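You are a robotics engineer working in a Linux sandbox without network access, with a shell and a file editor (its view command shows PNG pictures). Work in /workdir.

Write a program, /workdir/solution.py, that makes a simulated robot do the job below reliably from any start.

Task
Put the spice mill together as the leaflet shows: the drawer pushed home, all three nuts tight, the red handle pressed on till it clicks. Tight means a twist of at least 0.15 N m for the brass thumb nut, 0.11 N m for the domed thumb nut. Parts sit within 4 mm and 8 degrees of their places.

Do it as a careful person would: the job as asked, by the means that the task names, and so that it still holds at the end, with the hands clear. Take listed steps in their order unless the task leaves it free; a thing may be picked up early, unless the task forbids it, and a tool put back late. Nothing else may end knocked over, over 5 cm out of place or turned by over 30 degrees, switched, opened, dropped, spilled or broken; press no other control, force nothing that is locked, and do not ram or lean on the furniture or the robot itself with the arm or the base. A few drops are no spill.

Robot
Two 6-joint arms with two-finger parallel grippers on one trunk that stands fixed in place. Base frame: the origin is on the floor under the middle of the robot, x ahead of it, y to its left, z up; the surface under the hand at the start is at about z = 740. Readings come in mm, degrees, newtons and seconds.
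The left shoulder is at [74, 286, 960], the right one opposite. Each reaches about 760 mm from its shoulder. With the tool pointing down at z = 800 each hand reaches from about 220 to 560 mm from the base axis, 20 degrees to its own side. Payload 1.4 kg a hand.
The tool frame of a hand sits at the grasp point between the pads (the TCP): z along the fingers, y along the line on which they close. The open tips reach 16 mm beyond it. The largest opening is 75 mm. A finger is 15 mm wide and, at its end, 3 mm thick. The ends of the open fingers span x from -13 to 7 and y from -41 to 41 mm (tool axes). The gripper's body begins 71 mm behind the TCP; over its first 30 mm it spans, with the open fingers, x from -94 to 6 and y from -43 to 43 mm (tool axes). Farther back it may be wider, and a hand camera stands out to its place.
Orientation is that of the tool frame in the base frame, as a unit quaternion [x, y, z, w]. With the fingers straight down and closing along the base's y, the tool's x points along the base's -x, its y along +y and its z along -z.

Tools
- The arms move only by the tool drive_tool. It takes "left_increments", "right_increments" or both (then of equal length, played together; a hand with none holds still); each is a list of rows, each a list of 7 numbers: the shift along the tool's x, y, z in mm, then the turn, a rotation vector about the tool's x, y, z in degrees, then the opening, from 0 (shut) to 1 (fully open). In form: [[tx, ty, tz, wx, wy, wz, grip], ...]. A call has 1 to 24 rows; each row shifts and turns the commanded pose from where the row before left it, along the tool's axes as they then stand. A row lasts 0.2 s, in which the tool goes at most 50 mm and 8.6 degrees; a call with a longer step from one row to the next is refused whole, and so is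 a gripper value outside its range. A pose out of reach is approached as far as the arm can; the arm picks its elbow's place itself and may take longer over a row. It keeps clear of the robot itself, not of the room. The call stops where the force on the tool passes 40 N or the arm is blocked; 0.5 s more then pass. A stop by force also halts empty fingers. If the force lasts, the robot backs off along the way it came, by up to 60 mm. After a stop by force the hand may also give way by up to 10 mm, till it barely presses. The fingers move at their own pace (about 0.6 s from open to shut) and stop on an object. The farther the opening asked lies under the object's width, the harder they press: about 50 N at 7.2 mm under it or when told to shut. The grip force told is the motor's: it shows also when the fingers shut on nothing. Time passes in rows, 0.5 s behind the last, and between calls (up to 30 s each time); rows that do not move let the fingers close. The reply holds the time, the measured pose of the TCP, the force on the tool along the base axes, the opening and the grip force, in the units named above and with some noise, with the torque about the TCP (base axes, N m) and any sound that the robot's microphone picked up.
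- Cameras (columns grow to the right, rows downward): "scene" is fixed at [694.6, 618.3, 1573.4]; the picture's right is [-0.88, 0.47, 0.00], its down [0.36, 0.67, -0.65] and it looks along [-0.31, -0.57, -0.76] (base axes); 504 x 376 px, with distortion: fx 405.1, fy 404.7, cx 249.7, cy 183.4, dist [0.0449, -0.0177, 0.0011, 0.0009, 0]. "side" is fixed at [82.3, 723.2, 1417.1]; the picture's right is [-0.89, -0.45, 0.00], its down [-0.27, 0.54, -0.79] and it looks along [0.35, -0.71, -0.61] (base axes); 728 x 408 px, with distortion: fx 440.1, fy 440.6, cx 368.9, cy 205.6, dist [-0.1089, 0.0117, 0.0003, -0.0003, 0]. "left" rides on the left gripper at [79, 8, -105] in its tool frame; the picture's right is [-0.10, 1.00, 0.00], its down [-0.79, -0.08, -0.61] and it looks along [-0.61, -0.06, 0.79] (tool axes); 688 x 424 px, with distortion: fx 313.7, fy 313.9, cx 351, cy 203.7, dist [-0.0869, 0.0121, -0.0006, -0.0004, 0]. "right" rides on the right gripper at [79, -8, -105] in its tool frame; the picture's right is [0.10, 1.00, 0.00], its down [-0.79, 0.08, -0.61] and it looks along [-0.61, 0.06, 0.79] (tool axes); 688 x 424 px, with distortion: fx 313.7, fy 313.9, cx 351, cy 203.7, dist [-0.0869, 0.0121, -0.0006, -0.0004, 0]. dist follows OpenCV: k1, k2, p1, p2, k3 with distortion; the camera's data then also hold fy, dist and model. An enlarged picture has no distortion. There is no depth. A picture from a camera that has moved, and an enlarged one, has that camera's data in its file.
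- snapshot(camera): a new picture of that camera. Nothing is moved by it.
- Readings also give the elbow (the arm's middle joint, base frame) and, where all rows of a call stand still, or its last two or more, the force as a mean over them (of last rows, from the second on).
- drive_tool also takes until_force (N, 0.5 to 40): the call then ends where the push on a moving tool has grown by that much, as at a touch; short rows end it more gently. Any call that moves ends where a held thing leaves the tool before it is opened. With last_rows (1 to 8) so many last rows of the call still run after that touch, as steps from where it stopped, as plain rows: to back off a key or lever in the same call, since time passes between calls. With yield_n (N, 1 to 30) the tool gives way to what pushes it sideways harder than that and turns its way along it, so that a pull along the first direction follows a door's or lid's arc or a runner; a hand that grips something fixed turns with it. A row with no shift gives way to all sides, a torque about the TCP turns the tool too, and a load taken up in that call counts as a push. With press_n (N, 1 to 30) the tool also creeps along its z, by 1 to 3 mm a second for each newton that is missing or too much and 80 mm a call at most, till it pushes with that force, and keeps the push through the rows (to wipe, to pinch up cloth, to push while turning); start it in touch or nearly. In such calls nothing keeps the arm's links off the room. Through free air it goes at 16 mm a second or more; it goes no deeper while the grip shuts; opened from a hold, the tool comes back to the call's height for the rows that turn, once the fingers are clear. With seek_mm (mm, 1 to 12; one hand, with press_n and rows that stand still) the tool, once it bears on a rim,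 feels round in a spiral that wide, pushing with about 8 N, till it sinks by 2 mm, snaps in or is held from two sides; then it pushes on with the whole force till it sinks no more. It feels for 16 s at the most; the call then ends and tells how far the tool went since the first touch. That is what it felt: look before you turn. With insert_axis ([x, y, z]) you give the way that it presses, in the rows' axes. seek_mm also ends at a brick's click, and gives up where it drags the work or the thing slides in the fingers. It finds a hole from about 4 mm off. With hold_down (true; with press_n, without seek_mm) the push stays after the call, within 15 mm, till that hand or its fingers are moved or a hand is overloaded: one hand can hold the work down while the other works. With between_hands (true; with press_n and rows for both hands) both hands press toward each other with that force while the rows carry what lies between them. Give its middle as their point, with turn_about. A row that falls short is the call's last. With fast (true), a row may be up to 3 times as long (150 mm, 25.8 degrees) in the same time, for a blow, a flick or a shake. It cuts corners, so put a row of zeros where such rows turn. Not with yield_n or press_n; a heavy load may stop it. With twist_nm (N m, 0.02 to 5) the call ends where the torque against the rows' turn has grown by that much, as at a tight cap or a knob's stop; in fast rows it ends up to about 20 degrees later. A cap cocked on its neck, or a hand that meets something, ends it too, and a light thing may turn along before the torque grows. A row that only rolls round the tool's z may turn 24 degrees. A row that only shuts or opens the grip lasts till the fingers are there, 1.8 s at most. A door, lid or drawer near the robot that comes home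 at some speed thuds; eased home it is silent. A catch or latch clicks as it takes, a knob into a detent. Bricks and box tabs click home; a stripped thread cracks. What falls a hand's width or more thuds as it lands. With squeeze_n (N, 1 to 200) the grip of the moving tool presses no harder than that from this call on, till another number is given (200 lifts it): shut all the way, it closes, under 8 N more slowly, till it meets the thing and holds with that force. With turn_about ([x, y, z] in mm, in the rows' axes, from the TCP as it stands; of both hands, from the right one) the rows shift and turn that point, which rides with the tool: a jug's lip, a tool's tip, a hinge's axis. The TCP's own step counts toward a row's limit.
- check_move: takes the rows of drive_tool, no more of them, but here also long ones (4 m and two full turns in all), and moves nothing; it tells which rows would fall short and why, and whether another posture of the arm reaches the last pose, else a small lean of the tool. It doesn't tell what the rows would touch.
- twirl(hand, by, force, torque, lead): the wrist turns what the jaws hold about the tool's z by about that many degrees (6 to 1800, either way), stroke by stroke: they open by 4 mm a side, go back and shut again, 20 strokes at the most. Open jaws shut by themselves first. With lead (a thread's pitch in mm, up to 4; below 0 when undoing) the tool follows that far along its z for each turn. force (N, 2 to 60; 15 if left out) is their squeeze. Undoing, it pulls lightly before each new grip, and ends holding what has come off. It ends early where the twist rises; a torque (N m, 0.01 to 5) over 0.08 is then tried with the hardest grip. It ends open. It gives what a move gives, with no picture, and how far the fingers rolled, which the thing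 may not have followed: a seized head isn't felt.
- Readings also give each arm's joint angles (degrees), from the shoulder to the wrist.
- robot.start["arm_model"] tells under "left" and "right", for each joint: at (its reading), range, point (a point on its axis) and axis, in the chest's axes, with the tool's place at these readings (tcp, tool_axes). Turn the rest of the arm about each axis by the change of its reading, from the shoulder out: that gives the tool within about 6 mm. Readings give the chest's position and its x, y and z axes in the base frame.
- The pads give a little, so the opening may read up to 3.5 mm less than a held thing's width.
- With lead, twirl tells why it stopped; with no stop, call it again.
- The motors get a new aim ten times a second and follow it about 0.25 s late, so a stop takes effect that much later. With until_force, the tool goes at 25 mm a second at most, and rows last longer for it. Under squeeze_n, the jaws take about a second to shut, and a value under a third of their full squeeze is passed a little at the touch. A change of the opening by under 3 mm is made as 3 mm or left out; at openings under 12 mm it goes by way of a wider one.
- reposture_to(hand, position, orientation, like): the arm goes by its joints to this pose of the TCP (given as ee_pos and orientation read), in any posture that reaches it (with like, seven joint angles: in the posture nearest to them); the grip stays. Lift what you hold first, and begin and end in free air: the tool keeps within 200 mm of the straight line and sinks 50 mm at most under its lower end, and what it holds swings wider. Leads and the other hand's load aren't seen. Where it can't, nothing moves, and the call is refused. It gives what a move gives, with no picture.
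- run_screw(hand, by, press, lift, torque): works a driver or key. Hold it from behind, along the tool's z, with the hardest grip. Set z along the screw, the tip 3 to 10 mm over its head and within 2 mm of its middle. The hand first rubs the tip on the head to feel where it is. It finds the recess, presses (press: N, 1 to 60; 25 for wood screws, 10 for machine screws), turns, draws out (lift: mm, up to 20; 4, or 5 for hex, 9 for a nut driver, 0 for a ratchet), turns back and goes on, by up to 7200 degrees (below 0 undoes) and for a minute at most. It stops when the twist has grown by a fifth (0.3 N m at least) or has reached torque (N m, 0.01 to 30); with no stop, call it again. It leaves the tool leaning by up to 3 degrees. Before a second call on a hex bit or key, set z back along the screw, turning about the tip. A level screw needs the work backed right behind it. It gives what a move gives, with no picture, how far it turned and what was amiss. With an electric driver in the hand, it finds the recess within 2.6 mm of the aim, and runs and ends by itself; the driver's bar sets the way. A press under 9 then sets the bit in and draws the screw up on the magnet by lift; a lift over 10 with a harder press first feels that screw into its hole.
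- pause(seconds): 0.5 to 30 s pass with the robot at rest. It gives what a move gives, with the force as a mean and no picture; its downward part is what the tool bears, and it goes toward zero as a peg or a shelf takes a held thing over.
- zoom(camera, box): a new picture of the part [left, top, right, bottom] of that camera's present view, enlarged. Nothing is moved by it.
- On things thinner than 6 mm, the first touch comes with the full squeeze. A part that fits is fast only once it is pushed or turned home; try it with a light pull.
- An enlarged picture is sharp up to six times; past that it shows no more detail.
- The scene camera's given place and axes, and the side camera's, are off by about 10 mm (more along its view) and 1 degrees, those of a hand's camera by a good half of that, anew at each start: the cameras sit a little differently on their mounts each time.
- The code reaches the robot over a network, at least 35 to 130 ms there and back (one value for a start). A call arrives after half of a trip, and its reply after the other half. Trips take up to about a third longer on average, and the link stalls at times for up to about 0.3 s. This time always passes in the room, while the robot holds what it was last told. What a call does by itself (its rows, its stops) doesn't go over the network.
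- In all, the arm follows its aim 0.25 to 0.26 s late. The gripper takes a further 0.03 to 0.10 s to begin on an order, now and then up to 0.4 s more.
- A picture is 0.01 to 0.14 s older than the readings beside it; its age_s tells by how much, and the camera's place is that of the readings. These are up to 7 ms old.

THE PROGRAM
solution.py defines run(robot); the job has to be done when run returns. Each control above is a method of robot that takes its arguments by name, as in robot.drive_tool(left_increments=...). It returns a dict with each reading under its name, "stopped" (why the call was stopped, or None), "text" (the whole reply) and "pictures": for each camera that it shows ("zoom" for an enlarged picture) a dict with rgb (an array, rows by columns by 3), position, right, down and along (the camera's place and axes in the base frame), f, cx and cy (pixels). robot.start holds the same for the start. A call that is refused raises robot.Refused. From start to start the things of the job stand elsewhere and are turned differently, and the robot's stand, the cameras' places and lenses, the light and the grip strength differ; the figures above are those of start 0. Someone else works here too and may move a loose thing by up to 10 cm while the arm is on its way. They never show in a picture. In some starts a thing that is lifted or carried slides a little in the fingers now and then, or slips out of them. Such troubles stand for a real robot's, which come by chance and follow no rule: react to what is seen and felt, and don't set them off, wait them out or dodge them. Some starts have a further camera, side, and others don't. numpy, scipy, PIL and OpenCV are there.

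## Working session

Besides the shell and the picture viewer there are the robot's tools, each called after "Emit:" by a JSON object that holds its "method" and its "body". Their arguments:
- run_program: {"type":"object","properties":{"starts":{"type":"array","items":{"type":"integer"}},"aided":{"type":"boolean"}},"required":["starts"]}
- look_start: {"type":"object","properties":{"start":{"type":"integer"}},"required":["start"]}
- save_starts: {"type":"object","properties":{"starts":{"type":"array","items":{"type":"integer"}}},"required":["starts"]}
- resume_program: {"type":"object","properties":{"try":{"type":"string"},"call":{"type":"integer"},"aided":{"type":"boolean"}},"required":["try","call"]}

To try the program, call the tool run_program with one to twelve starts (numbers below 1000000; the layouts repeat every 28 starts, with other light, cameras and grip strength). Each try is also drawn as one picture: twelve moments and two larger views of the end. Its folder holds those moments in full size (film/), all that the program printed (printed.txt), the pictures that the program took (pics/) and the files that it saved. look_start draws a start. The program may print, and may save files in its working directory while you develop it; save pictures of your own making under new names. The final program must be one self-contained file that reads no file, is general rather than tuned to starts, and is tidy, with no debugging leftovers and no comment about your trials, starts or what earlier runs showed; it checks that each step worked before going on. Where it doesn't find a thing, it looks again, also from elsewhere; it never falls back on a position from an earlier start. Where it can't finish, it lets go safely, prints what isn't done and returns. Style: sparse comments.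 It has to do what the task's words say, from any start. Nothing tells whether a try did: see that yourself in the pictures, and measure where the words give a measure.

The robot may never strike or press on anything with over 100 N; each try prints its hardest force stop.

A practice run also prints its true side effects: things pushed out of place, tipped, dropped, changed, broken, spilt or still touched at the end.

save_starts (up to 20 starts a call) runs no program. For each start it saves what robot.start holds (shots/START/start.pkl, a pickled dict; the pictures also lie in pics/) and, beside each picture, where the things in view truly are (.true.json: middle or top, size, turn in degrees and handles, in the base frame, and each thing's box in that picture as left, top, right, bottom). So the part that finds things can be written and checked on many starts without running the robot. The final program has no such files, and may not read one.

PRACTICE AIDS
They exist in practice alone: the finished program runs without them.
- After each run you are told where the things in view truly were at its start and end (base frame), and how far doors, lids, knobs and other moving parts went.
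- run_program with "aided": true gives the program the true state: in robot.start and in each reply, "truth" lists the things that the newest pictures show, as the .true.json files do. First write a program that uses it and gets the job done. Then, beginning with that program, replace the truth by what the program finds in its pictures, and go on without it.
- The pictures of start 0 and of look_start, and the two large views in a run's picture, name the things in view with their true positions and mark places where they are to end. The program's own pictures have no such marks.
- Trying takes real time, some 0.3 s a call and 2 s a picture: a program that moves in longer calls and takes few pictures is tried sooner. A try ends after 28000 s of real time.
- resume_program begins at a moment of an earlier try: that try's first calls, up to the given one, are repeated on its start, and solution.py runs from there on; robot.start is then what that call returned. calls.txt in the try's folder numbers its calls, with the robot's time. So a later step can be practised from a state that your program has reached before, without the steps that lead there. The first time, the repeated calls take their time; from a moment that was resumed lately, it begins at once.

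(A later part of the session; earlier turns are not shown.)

View /tmp/a.png

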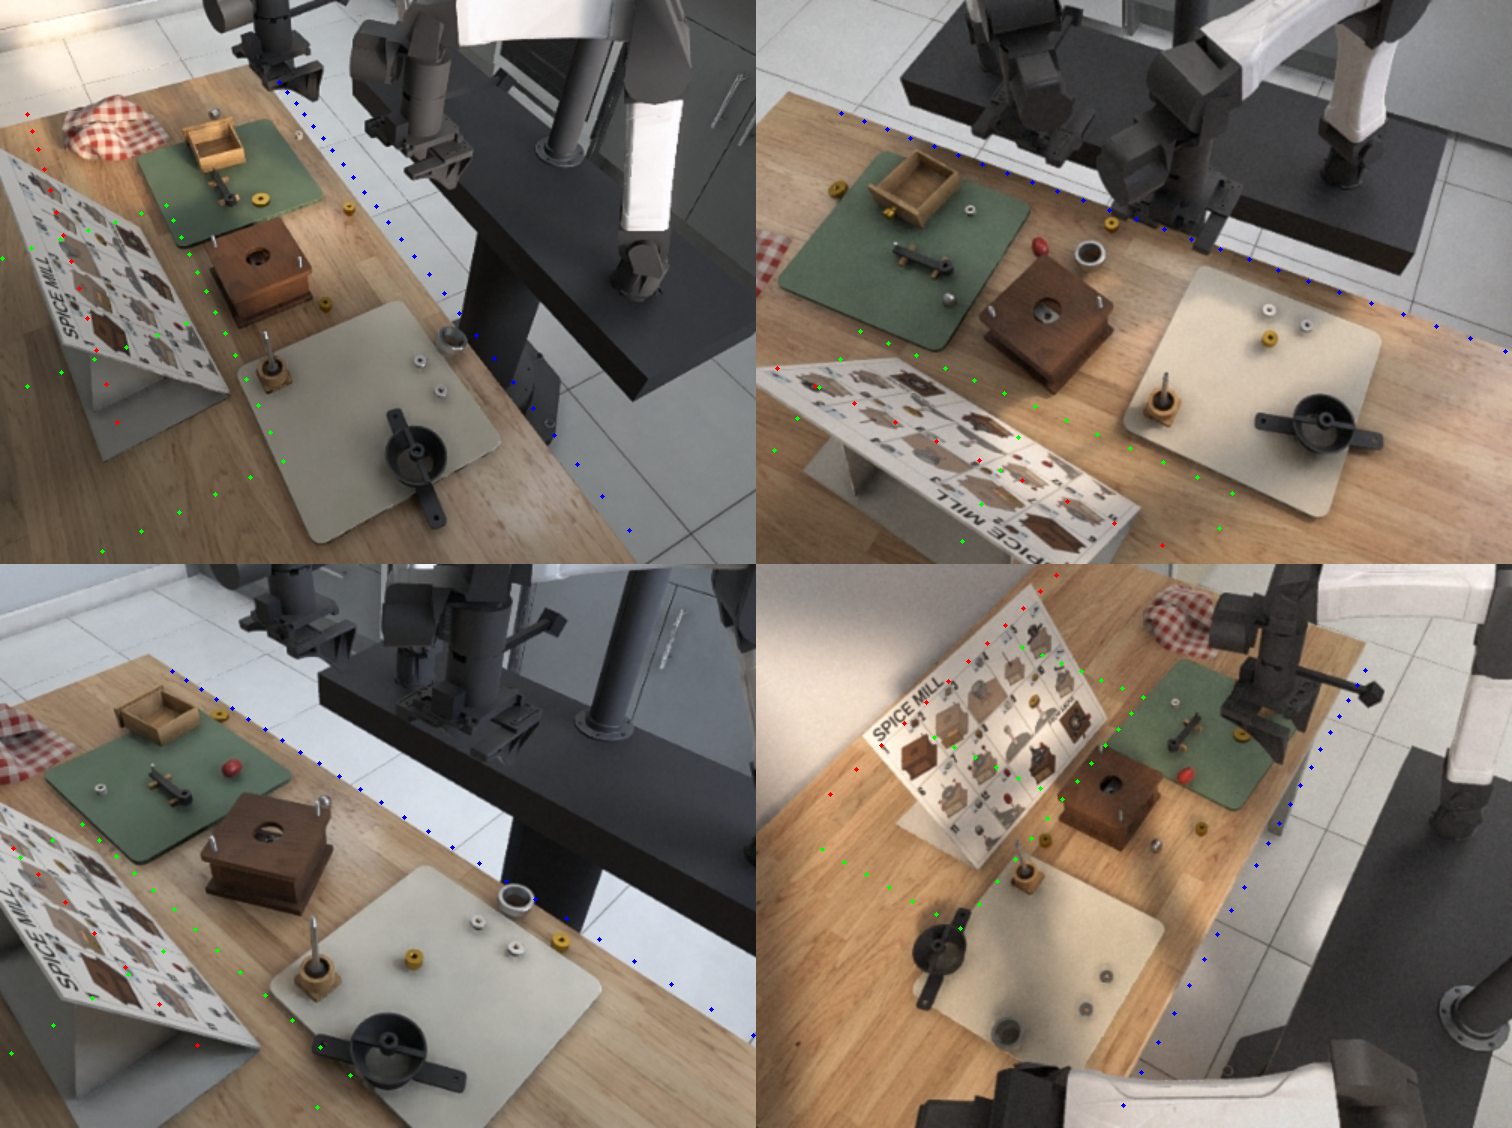

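```bash
cd /workdir; wc -l src/*.py dev/*.py; cat src/a_core.py
```

```text
  349 src/a_core.py
  108 src/b_calib.py
  157 src/c_fit.py
  133 src/d_shapes.py
   45 dev/ba.py
   40 dev/base.py
   23 dev/e1.py
   24 dev/e2.py
   27 dev/e3.py
   48 dev/e4.py
   44 dev/e5.py
   16 dev/e6.py
   28 dev/fit1.py
   23 dev/fit2.py
   23 dev/kin.py
   51 dev/m_big.py
   19 dev/m_finger.py
   15 dev/m_round.py
   44 dev/meas.py
   34 dev/off.py
   11 dev/prep.py
   26 dev/rec.py
   53 dev/sfm.py
   14 dev/t1.py
   10 dev/t2.py
   14 dev/t3.py
   45 dev/t4.py
   15 dev/t_.py
   38 dev/v.py
 1477 total
"""Assembles the spice mill. Lengths are in mm, angles in degrees, poses are 4x4 matrices."""
import collections
import itertools

import cv2
import numpy as np

TABLE = 740.0
UP = np.array([0.0, 0.0, 1.0])


class Trouble(Exception):
    """A step did not work out."""


# ---------------------------------------------------------------- geometry

def rot(v):
    return cv2.Rodrigues(np.radians(np.asarray(v, float)))[0]


def rotvec(R):
    return np.degrees(cv2.Rodrigues(np.ascontiguousarray(R[:3, :3]))[0].ravel())


def frame(p=(0, 0, 0), R=None):
    T = np.eye(4)
    T[:3, 3] = p
    if R is not None:
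        T[:3, :3] = R
    return T


def shift(x=0.0, y=0.0, z=0.0):
    return frame((x, y, z))


def turn(x=0.0, y=0.0, z=0.0):
    return frame(R=rot((x, y, z)))


def twist(x):
    return frame(x[:3], rot(x[3:]))


def inv(T):
    return frame(-T[:3, :3].T @ T[:3, 3], T[:3, :3].T)


def apply(T, P):
    return np.asarray(P, float) @ T[:3, :3].T + T[:3, 3]


def moved(T, d):
    return frame(T[:3, 3] + d, T[:3, :3])


def blend(A, B, t):
    return frame(A[:3, 3] + t * (B[:3, 3] - A[:3, 3]), A[:3, :3] @ rot(t * rotvec(A[:3, :3].T @ B[:3, :3])))


def norm(v):
    return float(np.linalg.norm(v))


def unit(v):
    return np.asarray(v, float) / np.maximum(np.linalg.norm(v, axis=-1, keepdims=True), 1e-9)


def wrap(a, period=360.0):
    return (a + period / 2) % period - period / 2


def heading(v):
    return float(np.degrees(np.arctan2(v[1], v[0])))


def direction(a):
    return np.array([np.cos(np.radians(a)), np.sin(np.radians(a)), 0.0])


def angle(u, v):
    return float(np.degrees(np.arccos(np.clip(unit(u) @ unit(v), -1, 1))))


def standing(p, yaw=0.0):
    return frame(p, rot((0, 0, yaw)))


def pointing(p, yaw, lean=0.0):
    """Tool pose with the fingers down, leaning towards yaw; the camera is on the other side."""
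    return frame(p, rot((0, 0, yaw)) @ rot((0, 180 - lean, 0)))


def quaternion_matrix(q):
    v, s = np.array(q[:3], float), norm(q[:3])
    return rot(unit(v) * np.degrees(2 * np.arctan2(s, q[3])))


class Kinematics:
    """Closed-form model of one arm. Angles: azimuth, shoulder, elbow, wrist pitch, wrist yaw, roll."""

    def __init__(self, model, chest):
        point, at = np.array(model['point']) + chest, model['at']
        self.sign = np.sign(model['axis'][0][2])
        self.base = np.array([*point[0, :2], point[1, 2]])
        self.out = norm(point[1, :2] - point[0, :2])
        self.upper, self.fore = norm(point[3] - point[1]), norm(point[4] - point[3])
        self.bend = at[1] + at[3] - angle(point[4] - point[3], UP)
        link = direction(self.sign * at[0]) * np.sin(np.radians(sum(at[1:5]))) + UP * np.cos(np.radians(sum(at[1:5])))
        self.link = (point[5] - point[4]) @ link
        self.tcp = np.array(model['tool_axes']) @ (np.array(model['tcp']) + chest - point[4] - self.link * link)
        self.tcp[1] = 0.0
        ends = np.array(model['range'])[[0, 1, 3, 4, 5, 6]] - np.array([0, 0, 0, 0, 90, 0])[:, None]
        self.limits = np.sort(ends * np.array([self.sign, 1, 1, 1, self.sign, self.sign])[:, None], axis=1)

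    def plane(self, a):
        """Elbow, wrist pitch axis and wrist centre as (outwards, up) from the base."""
        t = np.radians([a[1], a[1] + a[2] - self.bend, a[1] + a[2] + a[3]])
        steps = np.c_[np.sin(t), np.cos(t)] * np.array([[self.upper], [self.fore], [self.link]])
        return np.cumsum(steps, axis=0) + (self.out, 0)

    def forward(self, a):
        r, z = self.plane(a)[2]
        R = rot((0, 0, a[0])) @ rot((0, a[1] + a[2] + a[3], 0)) @ rot((a[4], 0, 0)) @ rot((0, 0, a[5]))
        return frame(self.base + r * direction(a[0]) + z * UP + R @ self.tcp, R)

    def inverse(self, T):
        w = T[:3, 3] - T[:3, :3] @ self.tcp - self.base
        azimuth = heading(w)
        R = rot((0, 0, -azimuth)) @ T[:3, :3]
        pitch = np.arctan2(R[0, 2], R[2, 2]) % (2 * np.pi)
        r, z = norm(w[:2]) - self.out - self.link * np.sin(pitch), w[2] - self.link * np.cos(pitch)
        c = (r * r + z * z - self.upper ** 2 - self.fore ** 2) / (2 * self.upper * self.fore)
        if abs(c) > 1:
            return None
        elbow = np.arccos(c)
        shoulder = np.arctan2(r, z) - np.arctan2(self.fore * np.sin(elbow), self.upper + self.fore * c)
        shoulder, elbow, pitch, yaw, roll = np.degrees(
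            [shoulder, elbow, pitch, -np.arcsin(np.clip(R[1, 2], -1, 1)), np.arctan2(R[1, 0], R[1, 1])])
        return np.array([azimuth, shoulder, elbow + self.bend, pitch - shoulder - elbow - self.bend, yaw, roll])

    def slack(self, a):
        """Degrees to the nearest joint limit or to a stretched elbow."""
        return min((a - self.limits[:, 0]).min(), (self.limits[:, 1] - a).min(), a[2] - self.bend - 18)

    def levers(self, a):
        """Levers by which the arm's weight bends its joints."""
        elbow, pitch, wrist = self.plane(a)[:, 0]
        pitch_sine, yaw_sine = np.sin(np.radians([a[1] + a[2] + a[3], a[4]]))
        hand = wrist + 45 * pitch_sine
        sideways = yaw_sine * np.cos(np.radians(a[1] + a[2] + a[3]))
        return np.array([0, (elbow + pitch - 500) / 500, (hand - elbow - 250) / 250, (hand - pitch) / 100, sideways, 0])


# ---------------------------------------------------------------- pictures

def gradient_tensor(image):
    """Squared relative colour gradient: its two doubled-angle parts and its size."""
    scale = 1 / (4 * (image.mean(2, keepdims=True) + 40))
    gx, gy = cv2.Sobel(image, -1, 1, 0) * scale, cv2.Sobel(image, -1, 0, 1) * scale
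    return np.dstack([(gx * gx - gy * gy).sum(2), 2 * (gx * gy).sum(2), (gx * gx + gy * gy).sum(2)])


class View:
    """A picture and the pose of the camera that took it."""

    def __init__(self, picture):
        self.rgb = picture['rgb']
        self.size = np.array(self.rgb.shape[1::-1])
        self.f = np.array([picture['f'], picture.get('fy', picture['f'])])
        self.centre = np.array([picture['cx'], picture['cy']])
        self.dist = np.array(picture.get('dist', np.zeros(5)), float)
        u, _, vt = np.linalg.svd(np.array([picture['right'], picture['down'], picture['along']]).T)
        self.pose = self.given = frame(picture['position'], u @ vt)
        self.blocks = []

    def level(self, k):
        """The smoothed picture, halved k times."""
        return cv2.pyrDown(self.level(k - 1)) if k else cv2.GaussianBlur(self.rgb.astype(np.float32), (0, 0), 0.7)

    def gradient(self, k):
        return gradient_tensor(self.level(k))

    def project(self, P):
        d = apply(inv(self.pose), P)
        ahead = d[..., 2:] > 1
        p = d[..., :2] / np.where(ahead, d[..., 2:], 1)
        r2 = (p * p).sum(-1, keepdims=True)
        if self.dist.any():
            k1, k2, p1, p2 = self.dist[:4]
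            p = p * (1 + k1 * r2 + k2 * r2 * r2 + 2 * (p @ (p2, p1))[..., None]) + r2 * (p2, p1)
        return np.where(ahead & (r2 < 2.5), p * self.f + self.centre, -1e4)

    def rays(self, uv):
        """Directions in the camera's own axes."""
        p = (np.asarray(uv, float).reshape(-1, 1, 2) - self.centre) / self.f
        p = cv2.undistortPointsIter(p, np.eye(3), self.dist, None, None, (3, 30, 1e-7))[:, 0]
        return np.c_[p, np.ones(len(p))]

    def inside(self, uv, margin=0):
        return ((uv >= margin) & (uv <= self.size - 1 - margin)).all(-1)

    def clear(self, margin):
        """Mask of the pixels that lie at least so far from the gripper."""
        uv = np.mgrid[:self.size[1]:4, :self.size[0]:4][::-1].transpose(1, 2, 0) + 1.5
        covered = hidden(self.pose[:3, 3], apply(self.pose, 400 * self.rays(uv)), self.blocks).reshape(uv.shape[:2])
        return cv2.erode(cv2.resize(np.uint8(~covered), self.size), np.ones((2 * margin + 1,) * 2))

    def sample(self, image, uv):
        return cv2.remap(image, uv.astype(np.float32), None, cv2.INTER_LINEAR, borderMode=cv2.BORDER_REPLICATE)


# ---------------------------------------------------------------- one hand

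class Hand:
    """One arm with its gripper and camera. Poses going in and out are true ones, not readings."""

    def __init__(self, robot, name):
        self.robot, self.name, self.reply = robot, name, robot.start
        self.kin = Kinematics(robot.start['arm_model'][name], np.array(robot.start['chest position']))
        self.offsets = np.zeros(6)
        self.sag = np.zeros(6)
        self.root = self.tip = np.eye(4)
        self.lens = View(robot.start['pictures'][name])
        self.camera = self.nominal = inv(self.reading) @ self.lens.given
        self.aim = self.reading
        self.grip = 1.0
        self.load = None

    @property
    def reading(self):
        return frame(self.reply[self.name + '_ee_pos'], quaternion_matrix(self.reply[self.name + '_orientation']))

    @property
    def pose(self):
        return self.true(self.reading)

    @property
    def width(self):
        return self.reply[self.name + '_grip_width']

    @property
    def force(self):
        return np.array(self.reply[self.name + '_contact_force'])

    def true(self, reading, play=0.0):
        a = self.kin.inverse(reading)
        return reading if a is None else self.pose_at(a + (0, 0, 0, 0, play, 0))

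    def pose_at(self, a):
        return self.root @ self.kin.forward(a + self.offsets + self.sag * self.kin.levers(a)) @ self.tip

    def angles(self, T):
        """The joint readings at which the tool is truly at T, or None."""
        a = self.kin.inverse(inv(self.root) @ T @ inv(self.tip))
        return None if a is None else a - self.offsets - self.sag * self.kin.levers(a - self.offsets)

    def slack(self, T):
        a = self.angles(T)
        return -99.0 if a is None else self.kin.slack(a)

    def command(self, T):
        a = self.angles(T)
        if a is None:
            raise Trouble('a pose is out of the %s arm\'s reach' % self.name)
        return self.kin.forward(a)

    def call(self, control, **arguments):
        self.reply = getattr(self.robot, control)(**arguments)
        return self.reply

    def drive(self, aims, **options):
        """Plays one row for each aim (given as a reading) and returns why it stopped, if it did."""
        rows = []
        for aim in aims:
            step = inv(self.aim) @ aim
            count = int(max(norm(step[:3, 3]) / 48, norm(rotvec(step)) / 8.3)) + 1
            for k in range(count, 0, -1):
                goal = blend(self.aim, aim, 1 / k)
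                step, self.aim = inv(self.aim) @ goal, goal
                rows.append([*map(float, step[:3, 3]), *map(float, rotvec(step)), float(self.grip)])
        for k in range(0, len(rows), 24):
            reply = self.call('drive_tool', **{self.name + '_increments': rows[k:k + 24]}, **options)
            if reply['stopped']:
                break
        if reply['stopped'] or 'press_n' in options or norm(self.aim[:3, 3] - self.reading[:3, 3]) > 12:
            self.aim = self.reading
        return reply['stopped']

    def line(self, T, step=25.0, **options):
        """Moves straight to T and eases into it."""
        start, goal = self.aim, self.command(T)
        count = int(max(norm(goal[:3, 3] - start[:3, 3]) / step, norm(rotvec(inv(start) @ goal)) / 7)) + 1
        shares = [*np.linspace(0, 1, count + 1)[1:-1], 1 - 0.3 / count, 1.0]
        return self.drive([blend(start, goal, t) for t in shares], **options)

    def settle(self, T, tolerance=0.7, tries=3, swing=4.0):
        """Comes to rest at T. A dying sway shakes the joints out of their friction."""
        goal = self.command(T)
        outwards = unit((goal[:3, 3] - self.kin.base) * (1, 1, 0))
        sway = outwards * 1.1 + np.cross(UP, outwards) * 0.8 + UP * 0.3
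        for _ in range(tries):
            if norm(goal[:3, 3] - self.reading[:3, 3]) < tolerance and norm(rotvec(inv(goal) @ self.reading)) < 1:
                break
            self.drive([moved(goal, sway * swing * k) for k in (1, -0.82, 0.67, -0.55, 0.42, -0.32, 0.25, -0.15, 0.07, 0)])
            self.aim = blend(goal, self.reading, 0.7)

    def fingers(self, width, **options):
        self.grip = float(np.clip(width / 75, 0, 1))
        self.drive([self.aim] * 2, **options)
        return self.width

    def look(self, points=None, pad=6.0):
        """Takes a picture, enlarged round the given points if there are any."""
        if points is None:
            picture = self.robot.snapshot(camera=self.name)['pictures'][self.name]
        else:
            self.lens.pose = self.pose @ self.camera
            uv = self.lens.project(points)
            reach = pad * self.lens.f[0] / norm(np.mean(points, axis=0) - self.lens.pose[:3, 3])
            low, high = np.clip([uv.min(0) - reach, uv.max(0) + reach], 0, self.lens.size)
            half = self.lens.size / 2 * np.clip(((high - low) / self.lens.size).max(), 1 / 6, 0.98)
            middle = np.clip((low + high) / 2, half, self.lens.size - half)
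            box = [int(round(v)) for v in (*(middle - half), *(middle + half))]
            picture = self.robot.zoom(camera=self.name, box=box)['pictures']['zoom']
        view = View(picture)
        view.hand, view.width, view.reading = self, self.width, view.given @ inv(self.nominal)
        return self.locate(view)

    def locate(self, view, pose=None):
        view.pose = self.true(view.reading) @ self.camera if pose is None else pose
        view.tool = view.pose @ inv(self.camera)
        view.blocks = [gripper(view.width).at(view.tool)]
        return view

    def swing(self, path):
        """Moves through a list of joint angles."""
        aims, a = [], self.kin.inverse(self.aim)
        a = path[0] if a is None else a
        for b in path:
            A, B = self.kin.forward(a), self.kin.forward(b)
            count = int(max(norm(B[:3, 3] - A[:3, 3]) / 38, np.abs(b - a).max() / 8, norm(rotvec(inv(A) @ B)) / 7.5)) + 1
            shares = list(np.linspace(0, 1, count + 1)[1:])
            if b is path[-1]:
                shares.insert(-1, 1 - 0.3 / count)
            aims += [self.kin.forward(a + (b - a) * t) for t in shares]
            a = b
        return self.drive(aims)
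```

```bash
cd /workdir; cat src/b_calib.py src/c_fit.py
```

```text
# ---------------------------------------------------------------- self-calibration

def table_features(view):
    """Features of the picture as it would look from straight above: table places, rays and descriptors."""
    scale, reach = 0.9, 400
    ticks = np.arange(-reach, reach, scale)
    corner = view.pose[:2, 3] + 120 * unit(view.pose[:2, 2]) - reach
    x, y = np.meshgrid(ticks + reach + corner[0], ticks + reach + corner[1])
    uv = view.project(np.dstack([x, y, np.full_like(x, TABLE)]))
    clear = view.sample(view.clear(8), uv) * view.inside(uv)
    clear = cv2.erode(clear, np.ones((11, 11))) * (np.hypot(x - view.pose[0, 3], y - view.pose[1, 3]) < 460)
    grey = view.sample(np.log(cv2.cvtColor(view.rgb, cv2.COLOR_RGB2GRAY).astype(np.float32) + 10), uv)
    grey = cv2.GaussianBlur(grey, (0, 0), 1) - cv2.GaussianBlur(grey, (0, 0), 9)
    grey = (128 + 100 * np.tanh(grey / 0.06)).astype(np.uint8)
    sift = cv2.SIFT_create(2500, contrastThreshold=0.02)
    points = [cv2.KeyPoint(*at, size, 0, 0, octave) for at, (size, octave) in
              {k.pt: (k.size, k.octave) for k in sift.detect(grey, clear)}.items()]
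    points, descriptors = sift.compute(grey, points)
    xy = np.array([k.pt for k in points]) * scale + corner
    return xy, view.rays(view.project(np.c_[xy, np.full(len(xy), TABLE)])), descriptors


def match_views(views):
    """Pairs of rays that meet on the table: (first view, second view, first ray, second ray)."""
    features = [table_features(v) for v in views]
    random, found = np.random.default_rng(0), []
    for i, j in itertools.combinations(range(len(views)), 2):
        (xa, ra, da), (xb, rb, db) = features[i], features[j]
        near = np.hypot(*(xa.T[:, :, None] - xb.T[:, None]).astype(np.float32)) < (50 if views[i].hand is views[j].hand else 80)
        unlike = np.where(near, (da * da).sum(1)[:, None] + (db * db).sum(1) - 2 * da @ db.T, np.inf)
        best = np.argpartition(unlike, 1, axis=1)[:, :2]
        first, second = np.take_along_axis(unlike, best, 1).T
        a = np.flatnonzero((first < 0.56 * second) & np.isfinite(second))
        if len(a) < 15:
            continue
        agree = cv2.findHomography(xa[a], xb[best[a, 0]], cv2.RANSAC, 2.5)[1]
        if agree is not None and agree.sum() >= 15:
            a = random.permutation(a[agree.ravel() > 0])[:50]
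            found.append((np.full(len(a), i), np.full(len(a), j), ra[a], rb[best[a, 0]]))
    if len(found) < len(views):
        raise Trouble('the table shows too little to calibrate the arms on')
    return [np.concatenate(column) for column in zip(*found)]


def transfer_error(A, B, a, b, height):
    """How far each ray of A, followed to the table, misses its ray in B (pixels), and the other way round."""
    def miss(A, B, a, b):
        ray = np.einsum('nij,nj->ni', A[:, :3, :3], a)
        spot = A[:, :3, 3] + ray * (height - A[:, 2, 3:]) / ray[:, 2:]
        seen = np.einsum('nji,nj->ni', B[:, :3, :3], spot - B[:, :3, 3])
        return (seen[:, :2] / seen[:, 2:] - b[:, :2]) * 314
    return np.c_[miss(A, B, a, b), miss(B, A, b, a)]


def calibrate(hands, views):
    """Finds the joints' offsets and sag that make all views of the table agree."""
    first, second, a, b = match_views(views)
    count, own = len(views), 21
    spread = np.r_[np.tile([2, 1, 1, 1.5, 2.5, 3, 1, 0.5, 1, 0.15, 0.15, 0.01, 0.1, 0.06, 0.08, 3, 3, 3, 0.4, 0.8, 0.01], len(hands)),
                   np.tile([0.15, 0.25, 0.25, 0.25, 0.05, 0.05, 0.05], count)]
    extra = own * len(hands)

    def camera(x, k):
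        hand = views[k].hand
        mine, each = x[own * hands.index(hand):][:own], x[extra + 7 * k:][:7]
        hand.offsets, hand.tip = mine[:6], twist(mine[6:12])
        hand.sag = np.r_[0, mine[12:15] + (0.45, 0.25, 0.73), 0.9, 0]
        hand.root = frame(hand.kin.base) @ twist(mine[15:]) @ frame(-hand.kin.base)
        return hand.true(views[k].reading, each[0]) @ hand.camera @ twist(each[1:])

    x = np.zeros(len(spread))
    nudges = [twist(1e-3 * e) for e in np.eye(6)]
    for scale in (40, 20, 10, 6, 4, 3, 2, 1.5, 1.5, 1.5):
        poses = np.array([camera(x, k) for k in range(count)])
        chain = np.zeros((count, 6, len(x)))
        for k in range(count):
            start = own * hands.index(views[k].hand)
            for n in (*range(start, start + own), *range(extra + 7 * k, extra + 7 * k + 7)):
                change = inv(poses[k]) @ camera(x + 1e-2 * (np.arange(len(x)) == n), k)
                chain[k, :, n] = np.r_[change[:3, 3], rotvec(change)] * 1e2
        A, B = poses[first], poses[second]
        error = transfer_error(A, B, a, b, TABLE)
        slopes = np.stack([transfer_error(A @ d, B, a, b, TABLE) for d in nudges] +
                          [transfer_error(A, B @ d, a, b, TABLE) for d in nudges], axis=2)
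        slopes = (slopes - error[..., None]) * 1e3
        weight = 0.1 / (1 + (error ** 2).sum(1) / scale ** 2) ** 2
        index = np.c_[first[:, None] * 6 + np.arange(6), second[:, None] * 6 + np.arange(6)]
        H, g = np.zeros((6 * count, 6 * count)), np.zeros(6 * count)
        np.add.at(H, (index[:, :, None], index[:, None]), np.einsum('nki,nkj,n->nij', slopes, slopes, weight))
        np.add.at(g, index, np.einsum('nki,nk,n->ni', slopes, error, weight))
        chain = chain.reshape(6 * count, -1)
        x = x - np.linalg.solve(chain.T @ H @ chain + np.diag(spread ** -2.0), chain.T @ g + x / spread ** 2)
    for k, view in enumerate(views):
        view.hand.locate(view, camera(x, k))
    good = np.linalg.norm(error, axis=1) < 2.5
    note('calib', round(good.mean(), 2), good.sum(), x[:extra].reshape(2, -1), x[extra:].reshape(-1, 7).std(0))
    if good.mean() < 0.4:
        raise Trouble('the views of the table do not agree')


def find_mount(hand, view):
    """Finds where the camera sits from a picture of the open fingers. Tells whether they showed."""
    view.pose, view.blocks = hand.nominal, []
    fingers, seen = fit(Shape(*finger_pair(view.width), crease=180), [view], np.eye(4), (5, 4, 6, 0.4, 0.4, 0.4))
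    hand.camera = inv(fingers) @ hand.nominal
    return seen > 0.6


# ---------------------------------------------------------------- fitting shapes to pictures

def loft(rings, T=np.eye(4)):
    """Mesh through anticlockwise rings of points that run up the outside and down the inside."""
    count, sides = np.shape(rings)[:2]
    here = np.arange(count * sides)
    beside = here - here % sides + (here + 1) % sides
    faces = np.r_[np.c_[here, beside, beside + sides], np.c_[here, beside + sides, here + sides]]
    return apply(T, np.reshape(rings, (-1, 3))), faces % len(here)


def solid(rings, T=np.eye(4)):
    ends = [np.broadcast_to(np.mean(ring, axis=0), np.shape(ring)) for ring in (rings[0], rings[-1])]
    return loft([ends[0], *rings, ends[1]], T)


def lathe(profile, T=np.eye(4), sides=28):
    """Round mesh with the given (radius, height) profile."""
    circle = np.array([direction(360 * k / sides) for k in range(sides)]) * (1 + 3.3 / sides ** 2)
    return loft([circle * r + UP * z for r, z in profile], T)


def block(x, y, z, corner=0.0, inset=None, T=np.eye(4)):
    """Box with rounded upright edges. With insets, one for each height in z, its walls follow that profile."""
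    def ring(height, inset):
        radius = max(corner - inset, 0.01)
        return [(x[i] + (1 - 2 * i) * (inset + radius), y[j] + (1 - 2 * j) * (inset + radius), height) + radius * direction(90 * k + a)
                for k, (i, j) in enumerate(((1, 1), (0, 1), (0, 0), (1, 0))) for a in ((0, 30, 60, 90) if corner else (45,))]
    return solid([ring(*level) for level in zip(z, inset or (0, 0))], T)


class Shape:
    """A triangle mesh that knows which of its edges show from where."""

    def __init__(self, *pieces, crease=38):
        starts = np.cumsum([0] + [len(points) for points, _ in pieces])
        self.points = np.vstack([points for points, _ in pieces])
        faces = np.vstack([faces + start for (_, faces), start in zip(pieces, starts)])
        a, b, c = self.points[faces.T]
        normals = np.cross(b - a, c - a)
        real = np.linalg.norm(normals, axis=1) > 1e-6
        self.faces, self.normals = faces[real], unit(normals[real])
        ends = np.sort(self.faces[:, [0, 1, 1, 2, 2, 0]].reshape(-1, 2), axis=1)
        order = np.lexsort(ends.T)
        pair = np.flatnonzero((ends[order[1:]] == ends[order[:-1]]).all(1))
        self.edges, self.sides = ends[order[pair]], np.c_[order[pair], order[pair + 1]] // 3
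        self.sharp = np.prod(self.normals[self.sides], axis=1).sum(1) < np.cos(np.radians(crease))

    def at(self, T):
        return apply(T, self.points), self.faces

    def outline(self, eye, spacing):
        """Evenly spaced spots on the edges that face the eye: their edges' ends and how far along they lie."""
        facing = (((eye - self.points[self.faces[:, 0]]) * self.normals).sum(1) > 0)[self.sides]
        ends = self.edges[(facing[:, 0] != facing[:, 1]) | self.sharp & facing[:, 0]]
        a, b = unit(self.points[ends.T] - eye)
        length = np.r_[0, np.cumsum(np.linalg.norm(a - b, axis=1) + 1e-9)]
        spots = np.interp(np.arange(spacing / 2, length[-1], spacing), length, np.arange(len(length)))
        return ends[spots.astype(int)], (spots % 1)[:, None]


def hidden(eye, P, pieces):
    """Which of the points lie behind one of the meshes."""
    corners = np.vstack([points[faces] for points, faces in pieces]) - eye
    volume = np.linalg.det(corners)
    inverse = np.linalg.inv(corners[volume < -1e-3]).astype(np.float32)
    a, b, c = (P - eye).astype(np.float32) @ inverse.transpose(2, 1, 0)
    return ((np.minimum(np.minimum(a, b), c) >= 0) & (a + b + c > 1.004)).any(1)


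class Edges:
    """The spots on a shape's edges that a view should show."""

    def __init__(self, view, shape, T, others=(), spacing=6.0, most=400):
        eye = view.pose[:3, 3]
        self.view = view
        ends, share = shape.outline(apply(inv(T), eye), spacing / view.f[0])
        a, b = shape.points[ends.T]
        P = a + share * (b - a)
        keep = np.flatnonzero(view.inside(view.project(apply(T, P)), 4))
        keep = keep[::len(keep) // (2 * most) + 1]
        keep = keep[~hidden(eye, apply(T, P[keep]), [shape.at(T), *view.blocks, *others])]
        self.ends, self.share, self.P, self.along = ends[keep], share[keep], P[keep], unit(b - a)[keep]
        self.place(T)

    def place(self, T):
        self.uv = self.view.project(apply(T, self.P))
        self.tangent = unit(self.view.project(apply(T, self.P + 0.1 * self.along)) - self.uv)
        self.normal = self.tangent[:, ::-1] * (1, -1)

    def slopes(self, T):
        """Pixels by which each spot moves for each of the six small motions of the shape."""
        return np.stack([self.view.project(apply(T @ nudge, self.P)) - self.uv for nudge in NUDGES], axis=2) * 1e3

    def search(self, level, reach):
        """Colour steps across each spot: where they lie (pixels) and how clear they are (0 to 1)."""
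        size, t = 2 ** level, np.arange(-reach - 2, reach + 3)
        across = self.uv[:, None] / size + self.normal[:, None] * t[:, None]
        strip = sum(self.view.sample(self.view.level(level), across + s * self.tangent[:, None]) for s in (-2.5, -1.2, 0, 1.2, 2.5)) / 5
        step = np.linalg.norm(strip[:, 2:] - strip[:, :-2], axis=2)
        before, step, after = step[:, :-2], step[:, 1:-1], step[:, 2:]
        contrast = step / (strip[:, 2:-2].mean(2) + 40)
        clear = (step > before) * (step >= after) * contrast ** 2 / (contrast ** 2 + 0.09 ** 2)
        return size * (t[2:-2] + np.clip((after - before) / (2 * (2 * step - before - after) + 1e-6), -0.5, 0.5)), clear


NUDGES = [twist(1e-3 * e) for e in np.eye(6)]


def slide(edges, T, spread, level):
    """The pose that best lines a shape up with the picture, sought by trial over its whole likely range."""
    gradient, some = edges.view.gradient(level), slice(None, None, len(edges.P) // 120 + 1)
    uv, normal = edges.uv[some, None] / 2 ** level, edges.normal[some, None].astype(np.float32)
    slopes = edges.slopes(T)[some] * spread / 2 ** level
    jitter = np.linalg.cholesky(np.linalg.inv(np.einsum('nij,nik->jk', slopes, slopes) / len(uv) + 4 * np.eye(6))).T
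    random = np.random.default_rng(0)
    steps = random.normal(size=(4000, 6)) * random.uniform(0.5, 1.5, (4000, 1))
    for size in (2.0, 1.2, 0.7, 0.0):
        score = edge_strength(edges.view.sample(gradient, uv + (slopes @ steps.T).transpose(0, 2, 1)), normal).mean(0)
        best = steps[np.argsort(0.004 * (steps ** 2).sum(1) - score)[:40]]
        steps = np.r_[best, np.repeat(best, 25, axis=0) + size * random.normal(size=(1000, 6)) @ jitter]
    return T @ twist(best[0] * spread)


def edge_strength(gradient, normal):
    """How clearly (0 to 1) a picture's gradient shows an edge with this normal."""
    x, y = normal[..., 0], normal[..., 1]
    power = np.maximum(gradient[..., 0] * (x * x - y * y) + gradient[..., 1] * 2 * x * y - 0.5 * gradient[..., 2], 0)
    return power / (power + 0.002 + 0.2 * gradient[..., 2])


def fit(shape, views, guess, spread, others=(), search=True, start=None):
    """Pose of a shape from its edges in the views, and the share of them that show.
    Spread tells how far it may lie from the guess, in its own axes."""
    spread, T = np.array(spread, float), guess if start is None else start
    edges = Edges(views[-1], shape, T, others)
    if len(edges.P) < 12:
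        return T, 0.0
    top = int(np.clip(np.log2(np.ptp(edges.uv, axis=0).max() / 45), 0, 3))
    if search:
        T = slide(edges, T, spread, top)
    for level in (top, *range(top, -1, -1), 0):
        found = [e for e in (Edges(view, shape, T, others) for view in views) if len(e.P)]
        if not found:
            return T, 0.0
        across = np.vstack([np.einsum('nij,ni->nj', e.slopes(T), e.normal) for e in found])
        places, clear = (np.vstack(column) for column in zip(*(e.search(level, 6) for e in found)))
        off = inv(guess) @ T
        off, x = np.r_[off[:3, 3], rotvec(off)], np.zeros(6)
        for blur in np.array([2.5, 2.5, 2, 1.5, 1.2, 1, 0.8, 0.8]) * 2 ** level:
            near = clear * np.exp(-0.5 * ((places - (across @ x)[:, None]) / blur) ** 2)
            weight = near / (near.sum(1, keepdims=True) + 0.15) * 0.1 / blur ** 2
            x = np.linalg.solve(across.T * weight.sum(1) @ across + np.diag(spread ** -2), across.T @ (weight * places).sum(1) - off / spread ** 2)
        T = T @ twist(x)
    return T, float((clear * np.exp(-0.5 * ((places - (across @ x)[:, None]) / 1.3) ** 2)).max(1).mean())
```

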